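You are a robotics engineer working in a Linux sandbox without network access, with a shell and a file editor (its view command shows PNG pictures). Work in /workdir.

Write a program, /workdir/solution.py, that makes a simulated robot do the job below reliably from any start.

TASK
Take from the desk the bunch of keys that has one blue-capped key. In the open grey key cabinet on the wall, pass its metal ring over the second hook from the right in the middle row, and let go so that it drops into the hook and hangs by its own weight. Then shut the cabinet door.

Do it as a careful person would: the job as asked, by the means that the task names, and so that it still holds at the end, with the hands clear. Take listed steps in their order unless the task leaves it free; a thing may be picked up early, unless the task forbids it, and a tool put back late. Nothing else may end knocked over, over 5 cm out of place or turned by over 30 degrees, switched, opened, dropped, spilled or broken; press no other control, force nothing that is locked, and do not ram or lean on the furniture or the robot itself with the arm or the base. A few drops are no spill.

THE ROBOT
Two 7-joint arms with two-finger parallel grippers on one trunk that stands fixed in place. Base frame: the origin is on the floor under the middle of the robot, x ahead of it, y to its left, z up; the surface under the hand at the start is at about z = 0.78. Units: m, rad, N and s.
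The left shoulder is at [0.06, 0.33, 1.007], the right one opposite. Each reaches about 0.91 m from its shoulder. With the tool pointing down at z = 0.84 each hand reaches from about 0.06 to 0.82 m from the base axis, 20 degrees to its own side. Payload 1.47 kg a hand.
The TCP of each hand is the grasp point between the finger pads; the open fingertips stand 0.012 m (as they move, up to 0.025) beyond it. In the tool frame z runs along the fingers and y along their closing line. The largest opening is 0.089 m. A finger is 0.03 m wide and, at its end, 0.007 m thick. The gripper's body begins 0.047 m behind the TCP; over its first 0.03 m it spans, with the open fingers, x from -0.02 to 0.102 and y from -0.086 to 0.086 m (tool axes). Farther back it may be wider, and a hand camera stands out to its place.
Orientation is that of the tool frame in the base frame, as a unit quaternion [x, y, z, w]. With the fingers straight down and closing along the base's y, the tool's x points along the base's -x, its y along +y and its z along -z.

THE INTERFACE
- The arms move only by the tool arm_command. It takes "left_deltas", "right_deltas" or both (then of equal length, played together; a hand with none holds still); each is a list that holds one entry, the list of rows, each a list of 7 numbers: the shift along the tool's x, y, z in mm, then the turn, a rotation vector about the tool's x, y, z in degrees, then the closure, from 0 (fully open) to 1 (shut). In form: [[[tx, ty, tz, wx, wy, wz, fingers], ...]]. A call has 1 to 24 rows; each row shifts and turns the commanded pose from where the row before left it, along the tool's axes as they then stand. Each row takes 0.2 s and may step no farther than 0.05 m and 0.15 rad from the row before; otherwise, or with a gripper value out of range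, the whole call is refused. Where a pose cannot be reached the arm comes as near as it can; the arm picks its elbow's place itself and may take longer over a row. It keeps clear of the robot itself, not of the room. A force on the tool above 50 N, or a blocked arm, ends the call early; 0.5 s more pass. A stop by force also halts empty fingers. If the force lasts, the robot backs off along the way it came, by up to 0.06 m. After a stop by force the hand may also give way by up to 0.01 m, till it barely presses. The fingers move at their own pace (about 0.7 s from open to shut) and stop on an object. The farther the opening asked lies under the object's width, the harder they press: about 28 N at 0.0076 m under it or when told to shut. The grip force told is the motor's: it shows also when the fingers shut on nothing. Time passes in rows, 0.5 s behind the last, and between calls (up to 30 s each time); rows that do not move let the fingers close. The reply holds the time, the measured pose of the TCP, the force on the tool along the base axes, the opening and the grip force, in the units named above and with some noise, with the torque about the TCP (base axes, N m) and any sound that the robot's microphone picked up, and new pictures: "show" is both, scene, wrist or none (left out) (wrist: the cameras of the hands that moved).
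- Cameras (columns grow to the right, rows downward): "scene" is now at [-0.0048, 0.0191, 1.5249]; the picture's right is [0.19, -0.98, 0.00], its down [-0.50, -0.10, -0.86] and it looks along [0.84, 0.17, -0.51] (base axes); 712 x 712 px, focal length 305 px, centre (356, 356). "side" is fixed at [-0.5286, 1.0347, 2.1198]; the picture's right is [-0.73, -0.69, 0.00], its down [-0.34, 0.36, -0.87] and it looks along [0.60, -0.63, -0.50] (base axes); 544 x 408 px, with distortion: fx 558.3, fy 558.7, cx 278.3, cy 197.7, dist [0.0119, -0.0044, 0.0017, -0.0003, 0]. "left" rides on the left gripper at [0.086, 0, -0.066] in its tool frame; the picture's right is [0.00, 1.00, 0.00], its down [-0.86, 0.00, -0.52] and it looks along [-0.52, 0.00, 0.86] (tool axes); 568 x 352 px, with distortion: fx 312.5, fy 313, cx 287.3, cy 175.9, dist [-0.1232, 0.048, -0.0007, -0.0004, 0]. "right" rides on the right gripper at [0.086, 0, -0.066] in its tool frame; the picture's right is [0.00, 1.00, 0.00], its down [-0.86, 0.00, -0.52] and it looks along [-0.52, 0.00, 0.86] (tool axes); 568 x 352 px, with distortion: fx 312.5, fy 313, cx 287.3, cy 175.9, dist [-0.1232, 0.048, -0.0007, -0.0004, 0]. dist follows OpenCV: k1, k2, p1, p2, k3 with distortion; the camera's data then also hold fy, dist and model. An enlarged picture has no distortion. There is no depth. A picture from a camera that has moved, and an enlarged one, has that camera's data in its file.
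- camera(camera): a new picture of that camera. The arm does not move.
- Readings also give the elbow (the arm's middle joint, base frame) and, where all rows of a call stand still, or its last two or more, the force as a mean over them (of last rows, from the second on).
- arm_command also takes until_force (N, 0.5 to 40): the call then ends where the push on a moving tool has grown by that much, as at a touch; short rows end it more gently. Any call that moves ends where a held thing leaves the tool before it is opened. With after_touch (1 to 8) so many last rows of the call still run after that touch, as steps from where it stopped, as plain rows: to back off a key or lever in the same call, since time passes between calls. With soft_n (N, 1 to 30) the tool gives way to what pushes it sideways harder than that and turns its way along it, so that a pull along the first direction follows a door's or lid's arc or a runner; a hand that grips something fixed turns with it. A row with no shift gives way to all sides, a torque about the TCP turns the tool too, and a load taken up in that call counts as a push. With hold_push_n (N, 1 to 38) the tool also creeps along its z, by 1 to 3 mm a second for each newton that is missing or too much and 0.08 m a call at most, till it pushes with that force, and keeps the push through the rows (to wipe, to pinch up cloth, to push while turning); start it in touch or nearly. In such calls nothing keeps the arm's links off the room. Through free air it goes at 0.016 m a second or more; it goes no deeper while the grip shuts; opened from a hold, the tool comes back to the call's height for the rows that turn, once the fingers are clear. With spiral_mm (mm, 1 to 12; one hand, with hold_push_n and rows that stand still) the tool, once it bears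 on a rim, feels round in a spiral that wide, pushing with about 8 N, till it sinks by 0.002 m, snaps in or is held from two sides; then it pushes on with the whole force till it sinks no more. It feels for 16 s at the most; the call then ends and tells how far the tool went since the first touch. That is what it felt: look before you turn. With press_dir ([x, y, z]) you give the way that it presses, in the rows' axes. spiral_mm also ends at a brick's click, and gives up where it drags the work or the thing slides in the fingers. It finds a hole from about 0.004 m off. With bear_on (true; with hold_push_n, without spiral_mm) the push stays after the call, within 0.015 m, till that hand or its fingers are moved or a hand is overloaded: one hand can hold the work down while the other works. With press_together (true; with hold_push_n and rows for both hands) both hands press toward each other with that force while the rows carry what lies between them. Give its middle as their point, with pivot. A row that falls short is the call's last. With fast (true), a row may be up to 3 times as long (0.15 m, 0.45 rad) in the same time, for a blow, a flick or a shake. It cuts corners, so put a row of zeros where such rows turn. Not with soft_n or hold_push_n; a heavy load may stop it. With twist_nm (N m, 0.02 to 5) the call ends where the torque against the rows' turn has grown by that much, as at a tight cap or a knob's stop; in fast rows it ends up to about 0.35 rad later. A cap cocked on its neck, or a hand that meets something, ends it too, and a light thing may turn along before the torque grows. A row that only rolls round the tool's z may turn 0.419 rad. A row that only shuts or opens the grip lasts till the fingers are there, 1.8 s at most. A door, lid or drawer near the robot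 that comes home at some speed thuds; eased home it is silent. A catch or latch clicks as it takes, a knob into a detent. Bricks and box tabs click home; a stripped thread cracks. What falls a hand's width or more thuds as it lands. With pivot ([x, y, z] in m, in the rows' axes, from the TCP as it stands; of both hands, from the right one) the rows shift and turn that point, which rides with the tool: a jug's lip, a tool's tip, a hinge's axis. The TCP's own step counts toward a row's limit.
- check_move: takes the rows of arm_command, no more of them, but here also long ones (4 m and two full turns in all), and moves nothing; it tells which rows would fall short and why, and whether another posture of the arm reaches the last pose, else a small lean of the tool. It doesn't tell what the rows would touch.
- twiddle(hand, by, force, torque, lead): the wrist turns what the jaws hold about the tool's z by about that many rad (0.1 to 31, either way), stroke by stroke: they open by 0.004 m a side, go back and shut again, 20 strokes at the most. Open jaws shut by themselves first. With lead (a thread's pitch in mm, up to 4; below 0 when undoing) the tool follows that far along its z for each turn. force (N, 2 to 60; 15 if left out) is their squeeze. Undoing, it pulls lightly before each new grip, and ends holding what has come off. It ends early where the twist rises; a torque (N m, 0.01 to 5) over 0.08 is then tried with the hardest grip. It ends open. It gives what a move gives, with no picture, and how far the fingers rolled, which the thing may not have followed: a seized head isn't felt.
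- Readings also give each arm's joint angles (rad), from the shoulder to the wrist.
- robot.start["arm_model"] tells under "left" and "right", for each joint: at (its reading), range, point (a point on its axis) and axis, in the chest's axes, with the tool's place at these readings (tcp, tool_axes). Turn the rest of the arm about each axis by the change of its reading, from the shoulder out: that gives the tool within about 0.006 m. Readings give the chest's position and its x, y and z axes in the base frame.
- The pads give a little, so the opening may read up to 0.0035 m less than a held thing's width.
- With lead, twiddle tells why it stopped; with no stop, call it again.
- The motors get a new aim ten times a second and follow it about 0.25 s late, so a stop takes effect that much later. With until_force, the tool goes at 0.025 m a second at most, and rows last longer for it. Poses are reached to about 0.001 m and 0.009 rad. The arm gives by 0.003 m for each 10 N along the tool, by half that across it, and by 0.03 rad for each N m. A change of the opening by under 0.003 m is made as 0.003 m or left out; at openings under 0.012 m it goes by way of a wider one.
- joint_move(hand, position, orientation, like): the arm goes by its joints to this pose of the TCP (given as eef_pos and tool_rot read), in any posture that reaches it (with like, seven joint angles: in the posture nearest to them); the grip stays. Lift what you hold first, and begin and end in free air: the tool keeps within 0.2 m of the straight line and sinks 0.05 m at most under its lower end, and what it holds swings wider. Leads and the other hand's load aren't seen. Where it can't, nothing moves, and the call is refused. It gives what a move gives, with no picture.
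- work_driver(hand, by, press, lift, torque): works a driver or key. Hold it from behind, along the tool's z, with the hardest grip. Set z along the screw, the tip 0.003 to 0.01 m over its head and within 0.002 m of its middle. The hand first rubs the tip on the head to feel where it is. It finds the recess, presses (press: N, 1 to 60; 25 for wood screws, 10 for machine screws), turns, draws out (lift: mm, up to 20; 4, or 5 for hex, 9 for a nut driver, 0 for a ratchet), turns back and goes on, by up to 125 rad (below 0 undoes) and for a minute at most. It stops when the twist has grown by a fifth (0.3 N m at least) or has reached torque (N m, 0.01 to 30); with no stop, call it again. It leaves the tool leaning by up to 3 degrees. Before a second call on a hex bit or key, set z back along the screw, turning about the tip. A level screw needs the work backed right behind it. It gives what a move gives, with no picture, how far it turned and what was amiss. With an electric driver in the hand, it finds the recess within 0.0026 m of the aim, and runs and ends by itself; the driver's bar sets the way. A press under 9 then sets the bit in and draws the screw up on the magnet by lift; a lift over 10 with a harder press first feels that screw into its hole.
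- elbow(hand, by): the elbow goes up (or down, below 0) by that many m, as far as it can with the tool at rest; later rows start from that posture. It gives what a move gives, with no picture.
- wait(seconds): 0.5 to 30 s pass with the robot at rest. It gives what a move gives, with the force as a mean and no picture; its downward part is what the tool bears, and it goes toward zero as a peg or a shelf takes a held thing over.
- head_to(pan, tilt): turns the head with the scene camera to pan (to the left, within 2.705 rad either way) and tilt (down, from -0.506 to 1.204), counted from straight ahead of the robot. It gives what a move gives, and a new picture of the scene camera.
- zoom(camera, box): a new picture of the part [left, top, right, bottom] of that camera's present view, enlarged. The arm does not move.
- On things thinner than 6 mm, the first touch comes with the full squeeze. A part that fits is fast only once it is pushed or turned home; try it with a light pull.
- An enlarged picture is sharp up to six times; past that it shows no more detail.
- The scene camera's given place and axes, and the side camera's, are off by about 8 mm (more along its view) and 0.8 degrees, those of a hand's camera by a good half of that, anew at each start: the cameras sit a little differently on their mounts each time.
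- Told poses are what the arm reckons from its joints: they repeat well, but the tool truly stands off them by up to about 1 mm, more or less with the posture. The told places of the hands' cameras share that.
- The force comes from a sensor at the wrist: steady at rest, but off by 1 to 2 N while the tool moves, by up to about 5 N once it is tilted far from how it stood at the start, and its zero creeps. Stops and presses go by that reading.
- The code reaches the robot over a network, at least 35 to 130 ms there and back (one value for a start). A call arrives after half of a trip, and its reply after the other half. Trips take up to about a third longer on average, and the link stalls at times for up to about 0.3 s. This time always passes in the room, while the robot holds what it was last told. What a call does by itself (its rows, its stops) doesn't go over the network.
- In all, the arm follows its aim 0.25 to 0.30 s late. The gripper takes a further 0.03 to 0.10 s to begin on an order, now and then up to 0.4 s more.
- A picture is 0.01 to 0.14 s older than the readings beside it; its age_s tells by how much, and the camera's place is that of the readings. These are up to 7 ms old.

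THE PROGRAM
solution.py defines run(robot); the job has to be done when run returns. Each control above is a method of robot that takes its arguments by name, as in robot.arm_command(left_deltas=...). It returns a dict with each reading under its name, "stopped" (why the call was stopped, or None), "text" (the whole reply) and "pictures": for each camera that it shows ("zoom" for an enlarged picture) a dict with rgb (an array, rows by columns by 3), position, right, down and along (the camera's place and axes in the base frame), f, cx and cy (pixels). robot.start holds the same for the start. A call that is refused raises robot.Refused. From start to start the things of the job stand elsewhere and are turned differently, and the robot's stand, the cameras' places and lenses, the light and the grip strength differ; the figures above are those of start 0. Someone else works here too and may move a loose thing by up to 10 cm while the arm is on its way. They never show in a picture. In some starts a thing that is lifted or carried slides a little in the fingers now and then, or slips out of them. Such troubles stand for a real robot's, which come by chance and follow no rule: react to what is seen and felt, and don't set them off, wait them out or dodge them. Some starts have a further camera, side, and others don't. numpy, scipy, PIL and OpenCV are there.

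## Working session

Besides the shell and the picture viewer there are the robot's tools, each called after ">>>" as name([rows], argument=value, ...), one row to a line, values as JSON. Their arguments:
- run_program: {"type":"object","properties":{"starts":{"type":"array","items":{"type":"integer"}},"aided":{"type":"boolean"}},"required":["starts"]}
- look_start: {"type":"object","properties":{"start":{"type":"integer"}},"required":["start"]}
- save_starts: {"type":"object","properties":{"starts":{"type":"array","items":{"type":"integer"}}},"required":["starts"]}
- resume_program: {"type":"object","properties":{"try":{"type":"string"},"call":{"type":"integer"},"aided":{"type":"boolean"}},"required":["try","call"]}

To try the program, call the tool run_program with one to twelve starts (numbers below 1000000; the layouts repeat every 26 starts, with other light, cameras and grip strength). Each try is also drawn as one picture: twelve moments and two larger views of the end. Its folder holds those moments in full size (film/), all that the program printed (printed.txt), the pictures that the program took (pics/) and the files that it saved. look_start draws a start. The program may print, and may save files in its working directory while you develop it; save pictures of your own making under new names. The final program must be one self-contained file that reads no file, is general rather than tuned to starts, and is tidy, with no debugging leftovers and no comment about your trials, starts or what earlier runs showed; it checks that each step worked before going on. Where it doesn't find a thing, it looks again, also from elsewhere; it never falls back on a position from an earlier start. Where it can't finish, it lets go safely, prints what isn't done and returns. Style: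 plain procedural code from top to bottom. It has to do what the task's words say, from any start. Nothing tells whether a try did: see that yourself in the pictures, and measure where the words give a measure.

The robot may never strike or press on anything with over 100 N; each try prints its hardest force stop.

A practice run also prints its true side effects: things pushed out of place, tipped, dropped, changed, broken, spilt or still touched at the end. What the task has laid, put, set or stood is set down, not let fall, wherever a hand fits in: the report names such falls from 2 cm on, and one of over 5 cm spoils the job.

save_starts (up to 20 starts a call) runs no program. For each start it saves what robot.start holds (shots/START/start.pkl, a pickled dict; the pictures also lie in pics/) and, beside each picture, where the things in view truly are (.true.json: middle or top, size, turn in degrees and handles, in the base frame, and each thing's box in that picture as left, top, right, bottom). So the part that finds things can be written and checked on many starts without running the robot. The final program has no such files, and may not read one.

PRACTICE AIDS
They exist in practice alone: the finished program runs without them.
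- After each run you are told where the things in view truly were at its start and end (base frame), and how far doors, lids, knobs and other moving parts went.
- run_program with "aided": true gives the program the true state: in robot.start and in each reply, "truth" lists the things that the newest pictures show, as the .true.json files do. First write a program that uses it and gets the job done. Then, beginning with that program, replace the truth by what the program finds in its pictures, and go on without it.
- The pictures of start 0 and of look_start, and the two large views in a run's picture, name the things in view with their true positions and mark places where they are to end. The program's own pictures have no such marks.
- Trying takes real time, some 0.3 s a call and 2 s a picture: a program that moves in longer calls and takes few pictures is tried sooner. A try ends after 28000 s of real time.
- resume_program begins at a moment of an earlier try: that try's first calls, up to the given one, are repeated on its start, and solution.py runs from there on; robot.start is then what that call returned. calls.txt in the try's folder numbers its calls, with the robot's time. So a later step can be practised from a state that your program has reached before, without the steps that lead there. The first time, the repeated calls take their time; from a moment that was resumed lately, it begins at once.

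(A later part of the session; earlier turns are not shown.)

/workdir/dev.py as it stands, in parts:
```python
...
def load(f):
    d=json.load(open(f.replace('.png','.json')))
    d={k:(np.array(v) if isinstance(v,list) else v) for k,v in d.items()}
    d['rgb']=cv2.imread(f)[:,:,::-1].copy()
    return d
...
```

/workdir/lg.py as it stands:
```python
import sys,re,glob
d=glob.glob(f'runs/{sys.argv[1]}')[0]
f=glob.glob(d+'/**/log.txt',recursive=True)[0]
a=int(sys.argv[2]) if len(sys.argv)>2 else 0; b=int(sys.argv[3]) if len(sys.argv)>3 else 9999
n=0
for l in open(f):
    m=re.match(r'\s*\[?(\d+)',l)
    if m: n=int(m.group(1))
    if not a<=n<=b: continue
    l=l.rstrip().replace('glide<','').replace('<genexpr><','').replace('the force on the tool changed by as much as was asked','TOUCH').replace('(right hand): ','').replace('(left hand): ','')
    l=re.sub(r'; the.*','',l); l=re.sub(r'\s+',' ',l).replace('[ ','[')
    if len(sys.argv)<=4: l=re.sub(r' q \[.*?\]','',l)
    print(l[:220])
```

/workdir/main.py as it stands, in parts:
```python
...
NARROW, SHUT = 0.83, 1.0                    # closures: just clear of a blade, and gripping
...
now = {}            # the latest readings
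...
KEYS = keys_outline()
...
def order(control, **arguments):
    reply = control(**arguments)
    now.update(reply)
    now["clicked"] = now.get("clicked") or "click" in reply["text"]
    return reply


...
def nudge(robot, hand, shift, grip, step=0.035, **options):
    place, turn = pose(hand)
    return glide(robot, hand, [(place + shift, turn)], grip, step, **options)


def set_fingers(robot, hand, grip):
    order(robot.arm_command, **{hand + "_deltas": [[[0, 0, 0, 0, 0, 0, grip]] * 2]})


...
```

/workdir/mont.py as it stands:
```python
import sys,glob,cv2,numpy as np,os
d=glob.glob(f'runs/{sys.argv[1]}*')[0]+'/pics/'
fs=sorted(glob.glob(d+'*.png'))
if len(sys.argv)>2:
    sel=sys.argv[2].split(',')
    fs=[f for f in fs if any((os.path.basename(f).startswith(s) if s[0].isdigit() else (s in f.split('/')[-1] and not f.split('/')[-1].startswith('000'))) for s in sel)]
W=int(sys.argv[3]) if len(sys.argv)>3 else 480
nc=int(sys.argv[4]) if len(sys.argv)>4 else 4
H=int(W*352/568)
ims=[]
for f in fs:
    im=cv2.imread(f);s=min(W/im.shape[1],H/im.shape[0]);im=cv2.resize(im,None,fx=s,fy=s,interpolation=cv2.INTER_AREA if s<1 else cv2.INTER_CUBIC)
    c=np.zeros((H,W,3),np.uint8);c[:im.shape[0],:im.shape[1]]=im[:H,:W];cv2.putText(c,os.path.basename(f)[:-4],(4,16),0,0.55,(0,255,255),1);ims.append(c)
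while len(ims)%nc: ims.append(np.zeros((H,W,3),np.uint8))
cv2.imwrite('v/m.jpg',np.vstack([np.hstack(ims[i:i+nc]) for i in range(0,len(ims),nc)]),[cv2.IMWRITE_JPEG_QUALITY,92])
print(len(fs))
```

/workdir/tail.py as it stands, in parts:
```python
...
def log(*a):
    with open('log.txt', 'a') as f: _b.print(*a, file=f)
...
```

```bash
cd /workdir && python3 - <<'EOF'
import glob,re
for f in sorted(glob.glob('runs/01[1-8]*/log.txt')):
    if '017_' in f: continue
    out=[]
    for l in open(f):
        m=re.search(r'\[(\d+)\] KEYS ([\d.]+).*?\[\s*([-\d.]+)\s+([-\d.]+)\s+([-\d.]+)\s*\] rot.*inhand \[(.*?)\] \[(.*?)\]',l)
        if m and float(m.group(5))>1200:
            p=[float(x) for x in m.group(6).split()]; r=[float(x) for x in m.group(7).split()]
            out.append((p[0],p[2],r[1]))
    if out and (max(abs(o[0]) for o in out)>2.5 or max(abs(o[2]) for o in out)>6):
        print(f[5:-8],' '.join(f'({a:.0f},{b:.1f},{c:.0f}°)' for a,b,c in out))
EOF
python3 lg.py '014_start30' 17 32 | cut -c1-200
```

```text
014_start30 (-6,6.7,2°)
014_start8 (-1,0.9,-8°) (-1,0.8,-8°) (-1,0.9,-8°) (-0,0.2,-8°)
015_start6 (4,0.3,-14°) (4,0.6,-14°) (5,1.4,-16°) (4,3.0,-24°) (7,4.4,-34°) (-18,28.5,1°)
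015_start8 (1,-0.2,-8°) (-0,1.1,-12°) (1,1.3,-16°) (3,3.6,-26°) (5,3.9,-32°) (5,5.9,-36°) (-21,31.4,4°)
016_start36 (-4,0.3,-3°) (-5,0.8,-4°) (-4,0.6,-3°) (-4,0.2,-3°)
016_start37 (1,-0.7,-5°) (1,-0.4,-7°) (0,-0.2,-5°) (1,-0.3,-6°)
016_start55 (-2,-0.3,-5°) (-3,-0.2,-5°) (-2,-0.3,-4°) (-3,-1.2,-5°)
018_start80 (-2,0.3,-2°) (-4,0.2,-3°) (-4,0.7,-3°) (-4,0.4,-3°)
018_start81 (1,-0.4,-6°) (-2,-0.1,-8°) (-2,-0.2,-7°) (-2,-0.6,-7°)
018_start84 (-4,-0.5,-0°) (-4,-0.5,-1°) (-5,-0.1,-0°) (-4,-0.3,-1°)
018_start88 (2,0.6,-14°) (2,0.9,-14°) (1,1.0,-12°) (2,-0.2,-14°)
018_start89 (0,-0.5,-6°) (0,-0.6,-6°) (-0,-0.9,-7°) (1,-1.1,-7°)
 17 27.6 by_joints<swing<pick_up r [0.2701, 0.084, 0.9211] F [-0.2, 0.3, 0.1] w 0.0148 g 0.1
 [18] KEYS 0.50/0.4 1.0s [278.3 108.4 779.9] rot [-6.3 -3.8 -113. ] ERR [0.9 2.8 2.7]
 19 29.1 pick_up r [0.2589, 0.0613, 0.8998] F [-0.4, 0.8, -0.2] w 0.0148 g 0.1
 20 32.4 pick_up r [0.2564, 0.0608, 0.8325] F [-0.2, 0.5, 0.0] w 0.0148 g 0.0
 [21] KEYS 0.60/0.4 0.2s [276.4 106.6 779. ] rot [-1.7 -1. -112.1] ERR [-0.7 0.5 0.1] inhand [-1. 1.6 27. ] [0.3 -1.5 1.2]
 22 33.8 pinch<pick_up r [0.2574, 0.0581, 0.8176] F [-0.4, -0.2, -0.1] w 0.0148 g 0.0
 23 36.6 pinch<pick_up r [0.2572, 0.0588, 0.8054] F [-0.5, 0.3, 0.4] w 0.0148 g 0.0 in row 11 TOUCH
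 [24] KEYS 0.59/0.4 1.1s [276.5 107. 780.7] rot [0.9 -0.9 -112. ] ERR [-0.8 0.8 1.1] inhand [0. -0.6 -0.1] [1. 0.3 -0.2]
 25 38.1 nudge<pinch<pick_up r [0.2573, 0.0589, 0.8054] F [-0.6, 0.2, 0.0] w 0.0148 g 0.0
 26 39.3 set_fingers<pinch<pick_up r [0.2572, 0.0589, 0.8054] F [-0.5, 0.6, -0.3] w 0.0088 g 27.8
 27 40.7 pinch<pick_up r [0.2571, 0.0582, 0.9058] F [-0.5, 0.2, -0.5] w 0.0088 g 28.0
REFUSED call it found no way there; nothing moved
 28 42.8 by_joints<swing<carry r [0.3201, 0.0412, 0.9743] F [-0.3, 0.6, -0.7] w 0.0088 g 27.9
 29 44.7 by_joints<swing<carry r [0.3617, 0.03, 1.0197] F [-0.4, 0.3, -0.3] w 0.0088 g 28.1
 30 46.9 by_joints<swing<carry r [0.6013, -0.0152, 1.3959] F [0.1, -0.6, -0.8] w 0.0068 g 17.4
 [31] CAB 0.41/0.22 0.9s [766.6 -2.3 1391.2] rot [-0.2 -0.5 0.1] ERR [0.6 0.7 3.2]
 [31] KEYS 0.51/0.4 1.2s [628. -2.6 1443.1] rot [129.6 1.2 -124.2] inhand [-5.6 -11.2 6.7] [12.5 2.5 0.2]
 32 48.7 carry r [0.6072, -0.0146, 1.3924] F [0.7, -0.3, -0.2] w 0.0 g 22.9 in row 1 the held thing left the tool
```

```bash
cd /workdir && cat > drop.py <<'EOF'

# forced drop (practice only)
_survey = survey
_n = [0]
def survey(robot, hand, cabinet, doubt):
    _n[0] += 1
    if _n[0] == 1:
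        back = (int(now['time'] * 1000) % 3) * 0.06
        if back: nudge(robot, hand, [-back, 0, -1.5 * back], SHUT)
        log('      FORCED DROP', back); set_fingers(robot, hand, 0.65); order(robot.wait, seconds=2); set_fingers(robot, hand, SHUT)
    return _survey(robot, hand, cabinet, doubt)
shut_door = lambda *a: True
EOF
(cat main.py tail.py drop.py) > solution.py
```

```text
(no output)
```

>>> run_program(starts=[0,3,5,6,7,9,10,12], aided=true)

```text
start 0: the program ran to its end; ended at 85 s after 50 calls; force stops 0; side effects: none; picture: runs/019_start0/film.png
truly, at the start (base frame, m): bunch of keys middle [0.355, -0.195, 0.783], turned -29.0 degrees; middle fourth key hook top [0.866, 0.047, 1.388], turned -90.0 degrees; key cabinet door middle [0.663, 0.28, 1.38], turned to 105.0 degrees (shut 0.0, open 105.0); alarm test key middle [0.455, 0.402, 0.806], slid to -0.0 (shut 0.0, open 0.002)
truly, at the end (base frame, m): bunch of keys middle [0.661, -0.037, 0.819], turned -3.0 degrees; middle fourth key hook top [0.866, 0.047, 1.388], turned -90.0 degrees; key cabinet door middle [0.663, 0.28, 1.38], turned to 105.0 degrees (shut 0.0, open 105.0); mug middle [0.428, -0.674, 0.896], turned -130.0 degrees; alarm test key middle [0.455, 0.402, 0.806], slid to -0.0 (shut 0.0, open 0.002); carbon monoxide alarm middle [0.475, 0.43, 0.792], turned -90.0 degrees; alarm battery flap middle [0.507, 0.43, 0.805], turned to -0.0 degrees (shut 0.0, open 110.0); new key card middle [0.47, -0.38, 0.781], turned -82.0 degrees; alkaline battery middle [0.499, 0.428, 0.791], turned -90.0 degrees; pen middle [0.46, 0.6, 0.785], turned -20.0 degrees; key card middle [0.44, -0.24, 0.781], turned -104.0 degrees; tea bag middle [0.44, -0.77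, 0.854], turned -75.0 degrees
truly, parts that move: key cabinet door turns from 0 (shut) to 105 (open) degrees: 105 at the start, 105 to 105 on the way, 105 at the end; alarm test key slides from 0 (shut) to 2 (open) mm: -0 at the start, -0 to -0 on the way, -0 at the end; terminal C key slides from 0 (shut) to 2 (open) mm: -0 at the start, -0 to -0 on the way, -0 at the end; terminal 0 key slides from 0 (shut) to 2 (open) mm: -0 at the start, -0 to -0 on the way, -0 at the end; terminal 7 key slides from 0 (shut) to 2 (open) mm: -0 at the start, -0 to -0 on the way, -0 at the end; terminal OK key slides from 0 (shut) to 2 (open) mm: -0 at the start, -0 to -0 on the way, -0 at the end; terminal 8 key slides from 0 (shut) to 2 (open) mm: -0 at the start, -0 to -0 on the way, -0 at the end; terminal 4 key slides from 0 (shut) to 2 (open) mm: -0 at the start, -0 to -0 on the way, -0 at the end
Not done: the keys do not hang on their hook, and the cabinet door was left open.
cal {'left': array([-3. ,  3.2,  7. ])} calls 49 time 85.2

start 3: the program ran to its end; ended at 78 s after 46 calls; force stops 0; side effects: none; picture: runs/019_start3/film.png
truly, at the start (base frame, m): bunch of keys middle [0.371, 0.006, 0.783], turned 103.0 degrees; middle fourth key hook top [0.816, -0.003, 1.388], turned -90.0 degrees; key cabinet door middle [0.613, 0.23, 1.38], turned to 105.0 degrees (shut 0.0, open 105.0); alarm test key middle [0.405, 0.352, 0.806], slid to -0.0 (shut 0.0, open 0.002); alarm battery flap middle [0.457, 0.38, 0.805], turned to -0.0 degrees (shut 0.0, open 110.0)
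truly, at the end (base frame, m): bunch of keys middle [0.498, 0.453, 0.783], turned -115.0 degrees; middle fourth key hook top [0.816, -0.003, 1.388], turned -90.0 degrees; key cabinet door middle [0.613, 0.23, 1.38], turned to 105.0 degrees (shut 0.0, open 105.0); alarm test key middle [0.405, 0.352, 0.806], slid to -0.0 (shut 0.0, open 0.002); mug middle [0.378, -0.724, 0.896], turned -130.0 degrees; carbon monoxide alarm middle [0.425, 0.38, 0.792], turned -90.0 degrees; pen middle [0.41, 0.55, 0.785], turned -20.0 degrees; new key card middle [0.42, -0.43, 0.781], turned -82.0 degrees; alarm battery flap middle [0.457, 0.38, 0.805], turned to -0.0 degrees (shut 0.0, open 110.0); alkaline battery middle [0.449, 0.378, 0.791], turned -90.0 degrees; key card middle [0.39, -0.29, 0.781], turned -104.0 degrees; erase key middle [0.566, -0.436, 0.804], slid to -0.0 (shut 0.0, open 0.002); kettle lid middle [0.601, -0.735, 1.065], turned to -0.0 degrees (shut 0.0, open 82.0)
truly, parts that move: key cabinet door turns from 0 (shut) to 105 (open) degrees: 105 at the start, 105 to 105 on the way, 105 at the end; alarm test key slides from 0 (shut) to 2 (open) mm: -0 at the start, -0 to -0 on the way, -0 at the end; alarm battery flap turns from 0 (shut) to 110 (open) degrees: -0 at the start, -0 to -0 on the way, -0 at the end; terminal 0 key slides from 0 (shut) to 2 (open) mm: -0 at the start, -0 to -0 on the way, -0 at the end; terminal C key slides from 0 (shut) to 2 (open) mm: -0 at the start, -0 to -0 on the way, -0 at the end; terminal OK key slides from 0 (shut) to 2 (open) mm: -0 at the start, -0 to -0 on the way, -0 at the end; terminal 8 key slides from 0 (shut) to 2 (open) mm: -0 at the start, -0 to -0 on the way, -0 at the end; terminal 7 key slides from 0 (shut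) to 2 (open) mm: -0 at the start, -0 to -0 on the way, -0 at the end
Not done: the keys do not hang on their hook, and the cabinet door was left open.
cal {'right': array([-0.9,  2.4, -1.7])} calls 44 time 78.2

start 5: the program ran to its end; ended at 75 s after 40 calls; force stops 0; side effects: none; picture: runs/019_start5/film.png
truly, at the start (base frame, m): bunch of keys middle [0.311, -0.211, 0.783], turned 104.0 degrees; middle fourth key hook top [0.816, 0.047, 1.388], turned -90.0 degrees; key cabinet door middle [0.613, 0.28, 1.38], turned to 105.0 degrees (shut 0.0, open 105.0); alarm test key middle [0.405, 0.402, 0.806], slid to -0.0 (shut 0.0, open 0.002)
truly, at the end (base frame, m): bunch of keys middle [0.684, 0.051, 0.783], turned -59.0 degrees; middle fourth key hook top [0.816, 0.047, 1.388], turned -90.0 degrees; key cabinet door middle [0.613, 0.28, 1.38], turned to 105.0 degrees (shut 0.0, open 105.0); mug middle [0.378, -0.674, 0.896], turned -130.0 degrees; alarm test key middle [0.405, 0.402, 0.806], slid to -0.0 (shut 0.0, open 0.002); carbon monoxide alarm middle [0.425, 0.43, 0.792], turned -90.0 degrees; alarm battery flap middle [0.457, 0.43, 0.805], turned to -0.0 degrees (shut 0.0, open 110.0); alkaline battery middle [0.449, 0.428, 0.791], turned -90.0 degrees; new key card middle [0.42, -0.38, 0.781], turned -82.0 degrees; pen middle [0.41, 0.6, 0.785], turned -20.0 degrees; kettle lid middle [0.601, -0.685, 1.065], turned to -0.0 degrees (shut 0.0, open 82.0); key card middle [0.39, -0.24, 0.781], turned -104.0 degrees; tea bag middle [0.39, -0.77, 0.854], turned -75.0 degrees; kettle switch middle [0.503, -0.737, 0.888], turned to 0.0 degrees (shut 0.0, open 14.0); erase key middle [0.566, -0.386, 0.804], slid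 to -0.0 (shut 0.0, open 0.002)
truly, parts that move: key cabinet door turns from 0 (shut) to 105 (open) degrees: 105 at the start, 105 to 105 on the way, 105 at the end; alarm test key slides from 0 (shut) to 2 (open) mm: -0 at the start, -0 to -0 on the way, -0 at the end; alarm battery flap turns from 0 (shut) to 110 (open) degrees: -0 at the start, -0 to -0 on the way, -0 at the end; terminal OK key slides from 0 (shut) to 2 (open) mm: -0 at the start, -0 to -0 on the way, -0 at the end; terminal 0 key slides from 0 (shut) to 2 (open) mm: -0 at the start, -0 to -0 on the way, -0 at the end; terminal C key slides from 0 (shut) to 2 (open) mm: -0 at the start, -0 to -0 on the way, -0 at the end; terminal 9 key slides from 0 (shut) to 2 (open) mm: -0 at the start, -0 to -0 on the way, -0 at the end; terminal 8 key slides from 0 (shut) to 2 (open) mm: -0 at the start, -0 to -0 on the way, -0 at the end
Not done: the keys do not hang on their hook, and the cabinet door was left open.
cal {'right': array([-3.2, -0.8,  1.4])} calls 40 time 74.6

start 6: the program ran to its end; ended at 128 s after 74 calls; force stops 0; side effects: none; picture: runs/019_start6/film.png
truly, at the start (base frame, m): bunch of keys middle [0.369, 0.032, 0.783], turned 19.0 degrees; middle fourth key hook top [0.816, 0.047, 1.388], turned -90.0 degrees; key cabinet door middle [0.613, 0.28, 1.38], turned to 105.0 degrees (shut 0.0, open 105.0); alarm test key middle [0.405, 0.402, 0.806], slid to -0.0 (shut 0.0, open 0.002)
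truly, at the end (base frame, m): bunch of keys middle [0.816, 0.048, 1.357], turned -141.0 degrees; middle fourth key hook top [0.816, 0.047, 1.388], turned -90.0 degrees; key cabinet door middle [0.613, 0.28, 1.38], turned to 105.0 degrees (shut 0.0, open 105.0); mug middle [0.378, -0.674, 0.896], turned -130.0 degrees; alarm test key middle [0.405, 0.402, 0.806], slid to -0.0 (shut 0.0, open 0.002); carbon monoxide alarm middle [0.425, 0.43, 0.792], turned -90.0 degrees; alarm battery flap middle [0.457, 0.43, 0.805], turned to -0.0 degrees (shut 0.0, open 110.0); alkaline battery middle [0.449, 0.428, 0.791], turned -90.0 degrees; new key card middle [0.42, -0.38, 0.781], turned -82.0 degrees; pen middle [0.41, 0.6, 0.785], turned -20.0 degrees; kettle lid middle [0.601, -0.685, 1.065], turned to -0.0 degrees (shut 0.0, open 82.0); key card middle [0.39, -0.24, 0.781], turned -104.0 degrees; tea bag middle [0.39, -0.77, 0.854], turned -75.0 degrees; kettle switch middle [0.503, -0.737, 0.888], turned to 0.0 degrees (shut 0.0, open 14.0); erase key middle [0.566, -0.386, 0.804], slid to -0.0 (shut 0.0, open 0.002)
truly, parts that move: key cabinet door turns from 0 (shut) to 105 (open) degrees: 105 at the start, 105 to 105 on the way, 105 at the end; alarm test key slides from 0 (shut) to 2 (open) mm: -0 at the start, -0 to -0 on the way, -0 at the end; alarm battery flap turns from 0 (shut) to 110 (open) degrees: -0 at the start, -0 to -0 on the way, -0 at the end; terminal OK key slides from 0 (shut) to 2 (open) mm: -0 at the start, -0 to -0 on the way, -0 at the end; terminal 0 key slides from 0 (shut) to 2 (open) mm: -0 at the start, -0 to -0 on the way, -0 at the end; terminal C key slides from 0 (shut) to 2 (open) mm: -0 at the start, -0 to -0 on the way, -0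 at the end; terminal 9 key slides from 0 (shut) to 2 (open) mm: -0 at the start, -0 to -0 on the way, -0 at the end; terminal 8 key slides from 0 (shut) to 2 (open) mm: -0 at the start, -0 to -0 on the way, -0 at the end
Done: the keys hang on their hook and the cabinet door is shut.
cal {'right': array([ 4.2, -0.9, -1.5])} calls 73 time 128.2

start 7: the program ran to its end; ended at 120 s after 76 calls; force stops 0; side effects: none; picture: runs/019_start7/film.png
truly, at the start (base frame, m): bunch of keys middle [0.298, -0.085, 0.783], turned -179.0 degrees; middle fourth key hook top [0.816, -0.103, 1.388], turned -90.0 degrees; key cabinet door middle [0.613, 0.13, 1.38], turned to 105.0 degrees (shut 0.0, open 105.0); alarm test key middle [0.405, 0.252, 0.806], slid to -0.0 (shut 0.0, open 0.002); right code wheel middle [0.763, 0.34, 1.308], turned to 0.0 degrees (shut 0.0, open 300.0); alarm battery flap middle [0.457, 0.28, 0.805], turned to -0.0 degrees (shut 0.0, open 110.0); middle code wheel middle [0.763, 0.4, 1.308], turned to 0.0 degrees (shut 0.0, open 300.0)
truly, at the end (base frame, m): bunch of keys middle [0.815, -0.103, 1.357], turned 152.0 degrees; middle fourth key hook top [0.816, -0.103, 1.388], turned -90.0 degrees; key cabinet door middle [0.613, 0.13, 1.38], turned to 105.0 degrees (shut 0.0, open 105.0); pen middle [0.41, 0.45, 0.785], turned -20.0 degrees; key card middle [0.39, -0.39, 0.781], turned -104.0 degrees; new key card middle [0.42, -0.53, 0.781], turned -82.0 degrees; alarm test key middle [0.405, 0.252, 0.806], slid to -0.0 (shut 0.0, open 0.002); guest registration card middle [0.42, 0.61, 0.78], turned -86.0 degrees; carbon monoxide alarm middle [0.425, 0.28, 0.792], turned -90.0 degrees; alarm battery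 flap middle [0.457, 0.28, 0.805], turned to -0.0 degrees (shut 0.0, open 110.0); alkaline battery middle [0.449, 0.278, 0.791], turned -90.0 degrees; mug middle [0.378, -0.824, 0.896], turned -130.0 degrees; erase key middle [0.566, -0.536, 0.804], slid to -0.0 (shut 0.0, open 0.002)
truly, parts that move: key cabinet door turns from 0 (shut) to 105 (open) degrees: 105 at the start, 105 to 105 on the way, 105 at the end; alarm test key slides from 0 (shut) to 2 (open) mm: -0 at the start, -0 to -0 on the way, -0 at the end; right code wheel turns from 0 (shut) to 300 (open) degrees: 0 at the start, 0 to 0 on the way, 0 at the end; alarm battery flap turns from 0 (shut) to 110 (open) degrees: -0 at the start, -0 to -0 on the way, -0 at the end; middle code wheel turns from 0 (shut) to 300 (open) degrees: 0 at the start, 0 to 0 on the way, 0 at the end; terminal C key slides from 0 (shut) to 2 (open) mm: -0 at the start, -0 to -0 on the way, -0 at the end; terminal 0 key slides from 0 (shut) to 2 (open) mm: -0 at the start, -0 to -0 on the way, -0 at the end; terminal 7 key slides from 0 (shut) to 2 (open) mm: -0 at the start, -0 to -0 on the way, -0 at the end
Done: the keys hang on their hook and the cabinet door is shut.
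cal {'right': array([-3. , -2.5,  0.3])} calls 74 time 119.6

start 9: the program ran to its end; ended at 112 s after 67 calls; force stops 0; side effects: none; picture: runs/019_start9/film.png
truly, at the start (base frame, m): bunch of keys middle [0.373, -0.129, 0.783], turned 107.0 degrees; middle fourth key hook top [0.766, -0.053, 1.388], turned -90.0 degrees; key cabinet door middle [0.563, 0.18, 1.38], turned to 105.0 degrees (shut 0.0, open 105.0); right code wheel middle [0.713, 0.39, 1.308], turned to 0.0 degrees (shut 0.0, open 300.0); middle code wheel middle [0.713, 0.45, 1.308], turned to 0.0 degrees (shut 0.0, open 300.0); key safe door middle [0.723, 0.449, 1.283], turned to 0.0 degrees (shut 0.0, open 110.0); alarm test key middle [0.355, 0.302, 0.806], slid to -0.0 (shut 0.0, open 0.002); alarm battery flap middle [0.407, 0.33, 0.805], turned to -0.0 degrees (shut 0.0, open 110.0); left code wheel middle [0.713, 0.51, 1.308], turned to 0.0 degrees (shut 0.0, open 300.0); carbon monoxide alarm middle [0.375, 0.33, 0.792], turned -90.0 degrees; alkaline battery middle [0.399, 0.328, 0.791], turned -90.0 degrees; key card middle [0.34, -0.34, 0.781], turned -104.0 degrees
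truly, at the end (base frame, m): bunch of keys middle [0.765, -0.053, 1.358], turned 153.0 degrees; middle fourth key hook top [0.766, -0.053, 1.388], turned -90.0 degrees; key cabinet door middle [0.563, 0.18, 1.38], turned to 105.0 degrees (shut 0.0, open 105.0); pen middle [0.36, 0.5, 0.785], turned -20.0 degrees; new key card middle [0.37, -0.48, 0.781], turned -82.0 degrees; alarm test key middle [0.355, 0.302, 0.806], slid to -0.0 (shut 0.0, open 0.002); carbon monoxide alarm middle [0.375, 0.33, 0.792], turned -90.0 degrees; key card middle [0.34, -0.34, 0.781], turned -104.0 degrees; alarm battery flap middle [0.407, 0.33, 0.805], turned to -0.0 degrees (shut 0.0, open 110.0); alkaline battery middle [0.399, 0.328, 0.791], turned -90.0 degrees; mug middle [0.328, -0.774, 0.896], turned -130.0 degrees; erase key middle [0.516, -0.486, 0.804], slid to -0.0 (shut 0.0, open 0.002); guest registration card middle [0.37, 0.66, 0.78], turned -86.0 degrees; write key middle [0.55, -0.486, 0.804], slid to -0.0 (shut 0.0, open 0.002); kettle lid middle [0.551, -0.785, 1.065], turned to -0.0 degrees (shut 0.0, open 82.0); nights dial middle [0.615, -0.47, 0.857], turned to 0.0 degrees (shut 0.0, open 200.0)
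truly, parts that move: key cabinet door turns from 0 (shut) to 105 (open) degrees: 105 at the start, 105 to 105 on the way, 105 at the end; right code wheel turns from 0 (shut) to 300 (open) degrees: 0 at the start, 0 to 0 on the way, 0 at the end; middle code wheel turns from 0 (shut) to 300 (open) degrees: 0 at the start, 0 to 0 on the way, 0 at the end; key safe door turns from 0 (shut) to 110 (open) degrees: 0 at the start, 0 to 0 on the way, 0 at the end; alarm test key slides from 0 (shut) to 2 (open) mm: -0 at the start, -0 to -0 on the way, -0 at the end; alarm battery flap turns from 0 (shut) to 110 (open) degrees: -0 at the start, -0 to -0 on the way, -0 at the end; left code wheel turns from 0 (shut) to 300 (open) degrees: 0 at the start, 0 to 0 on the way, 0 at the end; terminal C key slides from 0 (shut) to 2 (open) mm: -0 at the start, -0 to -0 on the way, -0 at the end
Done: the keys hang on their hook and the cabinet door is shut.
cal {'right': array([-1.9, -3.4,  4.8])} calls 64 time 112.0

start 10: the program ran to its end; ended at 58 s after 34 calls; force stops 0; side effects: none; picture: runs/019_start10/film.png
truly, at the start (base frame, m): bunch of keys middle [0.369, -0.194, 0.783], turned 160.0 degrees; middle fourth key hook top [0.766, -0.153, 1.388], turned -90.0 degrees; key cabinet door middle [0.563, 0.08, 1.38], turned to 105.0 degrees (shut 0.0, open 105.0); middle code wheel middle [0.713, 0.35, 1.308], turned to 0.0 degrees (shut 0.0, open 300.0); right code wheel middle [0.713, 0.29, 1.308], turned to 0.0 degrees (shut 0.0, open 300.0); key safe door middle [0.723, 0.349, 1.283], turned to 0.0 degrees (shut 0.0, open 110.0); left code wheel middle [0.713, 0.41, 1.308], turned to 0.0 degrees (shut 0.0, open 300.0); terminal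 OK key middle [0.449, -0.279, 0.816], slid to -0.0 (shut 0.0, open 0.002); terminal 0 key middle [0.449, -0.25, 0.816], slid to -0.0 (shut 0.0, open 0.002); terminal 9 key middle [0.474, -0.279, 0.816], slid to -0.0 (shut 0.0, open 0.002); alarm battery flap middle [0.407, 0.23, 0.805], turned to -0.0 degrees (shut 0.0, open 110.0); alarm test key middle [0.355, 0.202, 0.806], slid to -0.0 (shut 0.0, open 0.002); terminal C key middle [0.449, -0.221, 0.816], slid to -0.0 (shut 0.0, open 0.002); terminal 8 key middle [0.474, -0.25, 0.816], slid to -0.0 (shut 0.0, open 0.002)
truly, at the end (base frame, m): bunch of keys middle [0.498, 0.262, 0.783], turned -123.0 degrees; middle fourth key hook top [0.766, -0.153, 1.388], turned -90.0 degrees; key cabinet door middle [0.563, 0.08, 1.38], turned to 105.0 degrees (shut 0.0, open 105.0); key card middle [0.34, -0.44, 0.781], turned -104.0 degrees; pen middle [0.36, 0.4, 0.785], turned -20.0 degrees; guest registration card middle [0.37, 0.56, 0.78], turned -86.0 degrees; new key card middle [0.37, -0.58, 0.781], turned -82.0 degrees; terminal OK key middle [0.449, -0.279, 0.816], slid to -0.0 (shut 0.0, open 0.002); terminal 9 key middle [0.474, -0.279, 0.816], slid to -0.0 (shut 0.0, open 0.002); carbon monoxide alarm middle [0.375, 0.23, 0.792], turned -90.0 degrees; terminal 0 key middle [0.449, -0.25, 0.816], slid to -0.0 (shut 0.0, open 0.002); alarm battery flap middle [0.407, 0.23, 0.805], turned to -0.0 degrees (shut 0.0, open 110.0); alarm test key middle [0.355, 0.202, 0.806], slid to -0.0 (shut 0.0, open 0.002); erase key middle [0.516, -0.586, 0.804], slid to -0.0 (shut 0.0, open 0.002); alkaline battery middle [0.399, 0.228, 0.791], turned -90.0 degrees; terminal 6 key middle [0.499, -0.279, 0.816], slid to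 -0.0 (shut 0.0, open 0.002)
truly, parts that move: key cabinet door turns from 0 (shut) to 105 (open) degrees: 105 at the start, 105 to 105 on the way, 105 at the end; middle code wheel turns from 0 (shut) to 300 (open) degrees: 0 at the start, 0 to 0 on the way, 0 at the end; right code wheel turns from 0 (shut) to 300 (open) degrees: 0 at the start, 0 to 0 on the way, 0 at the end; key safe door turns from 0 (shut) to 110 (open) degrees: 0 at the start, 0 to 0 on the way, 0 at the end; left code wheel turns from 0 (shut) to 300 (open) degrees: 0 at the start, 0 to 0 on the way, 0 at the end; terminal OK key slides from 0 (shut) to 2 (open) mm: -0 at the start, -0 to -0 on the way, -0 at the end; terminal 0 key slides from 0 (shut) to 2 (open) mm: -0 at the start, -0 to -0 on the way, -0 at the end; terminal 9 key slides from 0 (shut) to 2 (open) mm: -0 at the start, -0 to -0 on the way, -0 at the end
Not done: the keys do not hang on their hook, and the cabinet door was left open.
cal {'right': array([-3.3,  0.4,  0.8])} calls 34 time 58.2

start 12: the program ran to its end; ended at 130 s after 66 calls; force stops 0; side effects: none; picture: runs/019_start12/film.png
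truly, at the start (base frame, m): bunch of keys middle [0.286, 0.033, 0.783], turned -60.0 degrees; middle fourth key hook top [0.766, -0.053, 1.388], turned -90.0 degrees; key cabinet door middle [0.563, 0.18, 1.38], turned to 105.0 degrees (shut 0.0, open 105.0); right code wheel middle [0.713, 0.39, 1.308], turned to 0.0 degrees (shut 0.0, open 300.0); middle code wheel middle [0.713, 0.45, 1.308], turned to 0.0 degrees (shut 0.0, open 300.0); key safe door middle [0.723, 0.449, 1.283], turned to 0.0 degrees (shut 0.0, open 110.0); alarm test key middle [0.355, 0.302, 0.806], slid to -0.0 (shut 0.0, open 0.002); alarm battery flap middle [0.407, 0.33, 0.805], turned to -0.0 degrees (shut 0.0, open 110.0); left code wheel middle [0.713, 0.51, 1.308], turned to 0.0 degrees (shut 0.0, open 300.0); carbon monoxide alarm middle [0.375, 0.33, 0.792], turned -90.0 degrees; alkaline battery middle [0.399, 0.328, 0.791], turned -90.0 degrees; key card middle [0.34, -0.34, 0.781], turned -104.0 degrees
truly, at the end (base frame, m): bunch of keys middle [0.754, 0.035, 0.783], turned 1.0 degrees; middle fourth key hook top [0.766, -0.053, 1.388], turned -90.0 degrees; key cabinet door middle [0.563, 0.18, 1.38], turned to 105.0 degrees (shut 0.0, open 105.0); print key middle [0.565, 0.075, 0.867], slid to -0.0 (shut 0.0, open 0.002); terminal 1 key middle [0.524, -0.121, 0.816], slid to -0.0 (shut 0.0, open 0.002); terminal 4 key middle [0.499, -0.121, 0.816], slid to -0.0 (shut 0.0, open 0.002); terminal 7 key middle [0.474, -0.121, 0.816], slid to -0.0 (shut 0.0, open 0.002); terminal C key middle [0.449, -0.121, 0.816], slid to -0.0 (shut 0.0, open 0.002); terminal 2 key middle [0.524, -0.15, 0.816], slid to -0.0 (shut 0.0, open 0.002); terminal 5 key middle [0.499, -0.15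, 0.816], slid to -0.0 (shut 0.0, open 0.002); terminal 8 key middle [0.474, -0.15, 0.816], slid to -0.0 (shut 0.0, open 0.002); terminal 0 key middle [0.449, -0.15, 0.816], slid to -0.0 (shut 0.0, open 0.002); terminal 3 key middle [0.524, -0.179, 0.816], slid to -0.0 (shut 0.0, open 0.002); card terminal middle [0.54, -0.15, 0.797], turned -90.0 degrees; terminal 6 key middle [0.499, -0.179, 0.816], slid to -0.0 (shut 0.0, open 0.002); terminal 9 key middle [0.474, -0.179, 0.816], slid to -0.0 (shut 0.0, open 0.002)
truly, parts that move: key cabinet door turns from 0 (shut) to 105 (open) degrees: 105 at the start, 105 to 105 on the way, 105 at the end; right code wheel turns from 0 (shut) to 300 (open) degrees: 0 at the start, 0 to 0 on the way, 0 at the end; middle code wheel turns from 0 (shut) to 300 (open) degrees: 0 at the start, 0 to 0 on the way, 0 at the end; key safe door turns from 0 (shut) to 110 (open) degrees: 0 at the start, 0 to 0 on the way, 0 at the end; alarm test key slides from 0 (shut) to 2 (open) mm: -0 at the start, -0 to -0 on the way, -0 at the end; alarm battery flap turns from 0 (shut) to 110 (open) degrees: -0 at the start, -0 to -0 on the way, -0 at the end; left code wheel turns from 0 (shut) to 300 (open) degrees: 0 at the start, 0 to 0 on the way, 0 at the end; terminal C key slides from 0 (shut) to 2 (open) mm: -0 at the start, -0 to -0 on the way, -0 at the end
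Not done: the keys do not hang on their hook, and the cabinet door was left open.
cal {'right': array([-4.7, -1.8,  1.4])} calls 65 time 130.4
```

```bash
cd /workdir && for s in 0 3 5 6 7 9 10 12; do echo == $s; python3 lg.py 019_start$s | grep -A400 FORCED | grep -E "KEYS.*rot|FORCED|DROP|left the" | head -4 | cut -c1-150; done; ls runs/019_start12/pics | grep png | tr '\n' ' '; python3 - <<'EOF'
import pickle,numpy as np
s=pickle.load(open('shots/1/start.pkl','rb'))
np.set_printoptions(precision=3,suppress=True)
m=s['arm_model']['left']
for k in m: print(k,np.array(m[k]))
EOF
```

```text
== 0
 FORCED DROP 0.12
 44 76.0 by_joints<swing<withdraw l [0.5816, -0.007, 1.1165] F [1.3, 0.4, -0.7] w 0.0 g 22.8 the held thing left the tool
 [49] KEYS 0.55/0.4 0.5s [677.7 -37. 789.5] rot [-2.8 2.4 -5.2] ERR [38.6 -1.8 -26.9]
== 3
 FORCED DROP 0.12
 [44] KEYS 0.49/0.4 0.5s [534.7 484.9 778.9] rot [1.5 0.7 -116.8] ERR [26.8 12.4 -1.1]
== 5
 FORCED DROP 0.06
 [40] KEYS 0.63/0.4 0.6s [677.8 66.9 779.3] rot [1.9 -1.7 -58.3] ERR [5.1 -2.7 0. ]
== 6
 FORCED DROP 0.0
 [41] KEYS 0.54/0.4 0.6s [642.2 70.7 781.7] rot [1.6 12.1 -106.3] ERR [-25.9 2.5 -0.6]
 [43] KEYS 0.58/0.4 0.6s [650.5 68.5 775. ] rot [-0.6 -0.1 -109.4] ERR [-18.7 0.9 -4.4]
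 [46] KEYS 0.60/0.4 1.2s [668.6 69.6 783.2] rot [-0.7 2. -109.5] ERR [-0.6 2. 3.5]
== 7
 FORCED DROP 0.12
 [42] KEYS 0.60/0.4 0.7s [597.1 -112.6 780.2] rot [5.9 2.6 -171. ] ERR [-5.7 -0.1 -0.9]
 [45] KEYS 0.41/0.4 0.7s [600.4 -111.3 775.5] rot [-5.3 9. -170.5] ERR [-1.8 0.8 -2.8]
 [48] KEYS 0.45/0.4 0.4s [601.8 -111.1 779.8] rot [-0.4 6.5 -170.4] ERR [-0.7 1. 0.3] inhand [-0.4 -0.7 20.2] [2. 3.2 0.5]
== 9
 FORCED DROP 0.06
 [32] KEYS 0.58/0.4 2.2s [662. -40.6 780. ] rot [2.3 -2.6 -173.5] ERR [-3.7 17. -0. ]
 [35] KEYS 0.56/0.4 0.5s [664.9 -56.2 779. ] rot [-3. 3.3 -173.2] ERR [-0.6 1.1 0.2]
 [38] KEYS 0.65/0.4 0.2s [665.1 -56.7 778.8] rot [-1.7 0.4 -172.6] ERR [-0.4 0.5 -0.3] inhand [-0.3 1.6 22.3] [0.1 -1.2 0.8]
== 10
 FORCED DROP 0.12
 [34] KEYS 0.56/0.4 0.7s [522.9 280.4 781. ] rot [1.8 -1.9 -126. ] ERR [12. 0.8 1.3]
== 12
 FORCED DROP 0.0
 [40] KEYS 0.42/0.4 0.4s [753.2 33.4 782.8] rot [0.2 -2.7 -2.8] ERR [20.8 -2.7 4.3]
 [52] KEYS 0.41/0.4 0.5s [721. 31.6 811.8] rot [-1. -1.3 -2.7] ERR [-11.3 -4.4 32.8]
 [52] KEYS 0.41/0.4 0.4s [632.5 75.1 813.4] rot [2.6 -6.6 68.6]
000_left.png 000_right.png 000_scene.png 000_side.png 001_scene.png 002_zoom.png 005_scene.png 006_zoom.png 007_scene.png 008_zoom.png 012_right.png 016_right.png 019_right.png 021_right.png 025_right.png 029_right.png 042_right.png 046_scene.png 047_zoom.png 048_scene.png 049_zoom.png 050_scene.png 051_zoom.png 052_scene.png 053_zoom.png 054_scene.png 055_zoom.png 056_scene.png 057_zoom.png 058_scene.png 059_zoom.png 060_scene.png 061_zoom.png 062_scene.png 063_zoom.png 064_scene.png 065_zoom.png 066_scene.png 067_zoom.png 068_scene.png 069_zoom.png 073_right.png 076_right.png at [ 1.52  -0.894 -0.569  1.691 -0.538  2.183 -2.335]
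range [[-3.054  3.054]
 [-2.025  2.059]
 [-3.054  3.054]
 [-0.052  3.159]
 [-3.054  3.054]
 [-1.658  3.107]
 [-3.054  3.054]]
point [[0.06  0.33  0.   ]
 [0.06  0.33  0.   ]
 [0.048 0.558 0.183]
 [0.078 0.532 0.218]
 [0.274 0.385 0.47 ]
 [0.274 0.385 0.47 ]
 [0.327 0.33  0.373]]
axis [[ 0.     0.    -1.   ]
 [ 0.999  0.051  0.   ]
 [ 0.04  -0.779 -0.626]
 [ 0.824  0.38  -0.42 ]
 [-0.566  0.589 -0.577]
 [ 0.722  0.692 -0.002]
 [-0.001  0.003  1.   ]]
slides [False False False False False False False]
tcp [0.327 0.33  0.223]
tool_axes [[-1.    -0.    -0.001]
 [-0.     1.    -0.003]
 [ 0.001 -0.003 -1.   ]]
```

```bash
cd /workdir && python3 mont.py 019_start12 049,076 852 2; cp v/m.jpg v/a.jpg; python3 - <<'EOF'
import cv2
im=cv2.imread('start0/pics/000_side.png'); cv2.imwrite('v/b.jpg',cv2.resize(im,None,fx=2.4,fy=2.4,interpolation=cv2.INTER_CUBIC))
EOF
```

```text
2
```

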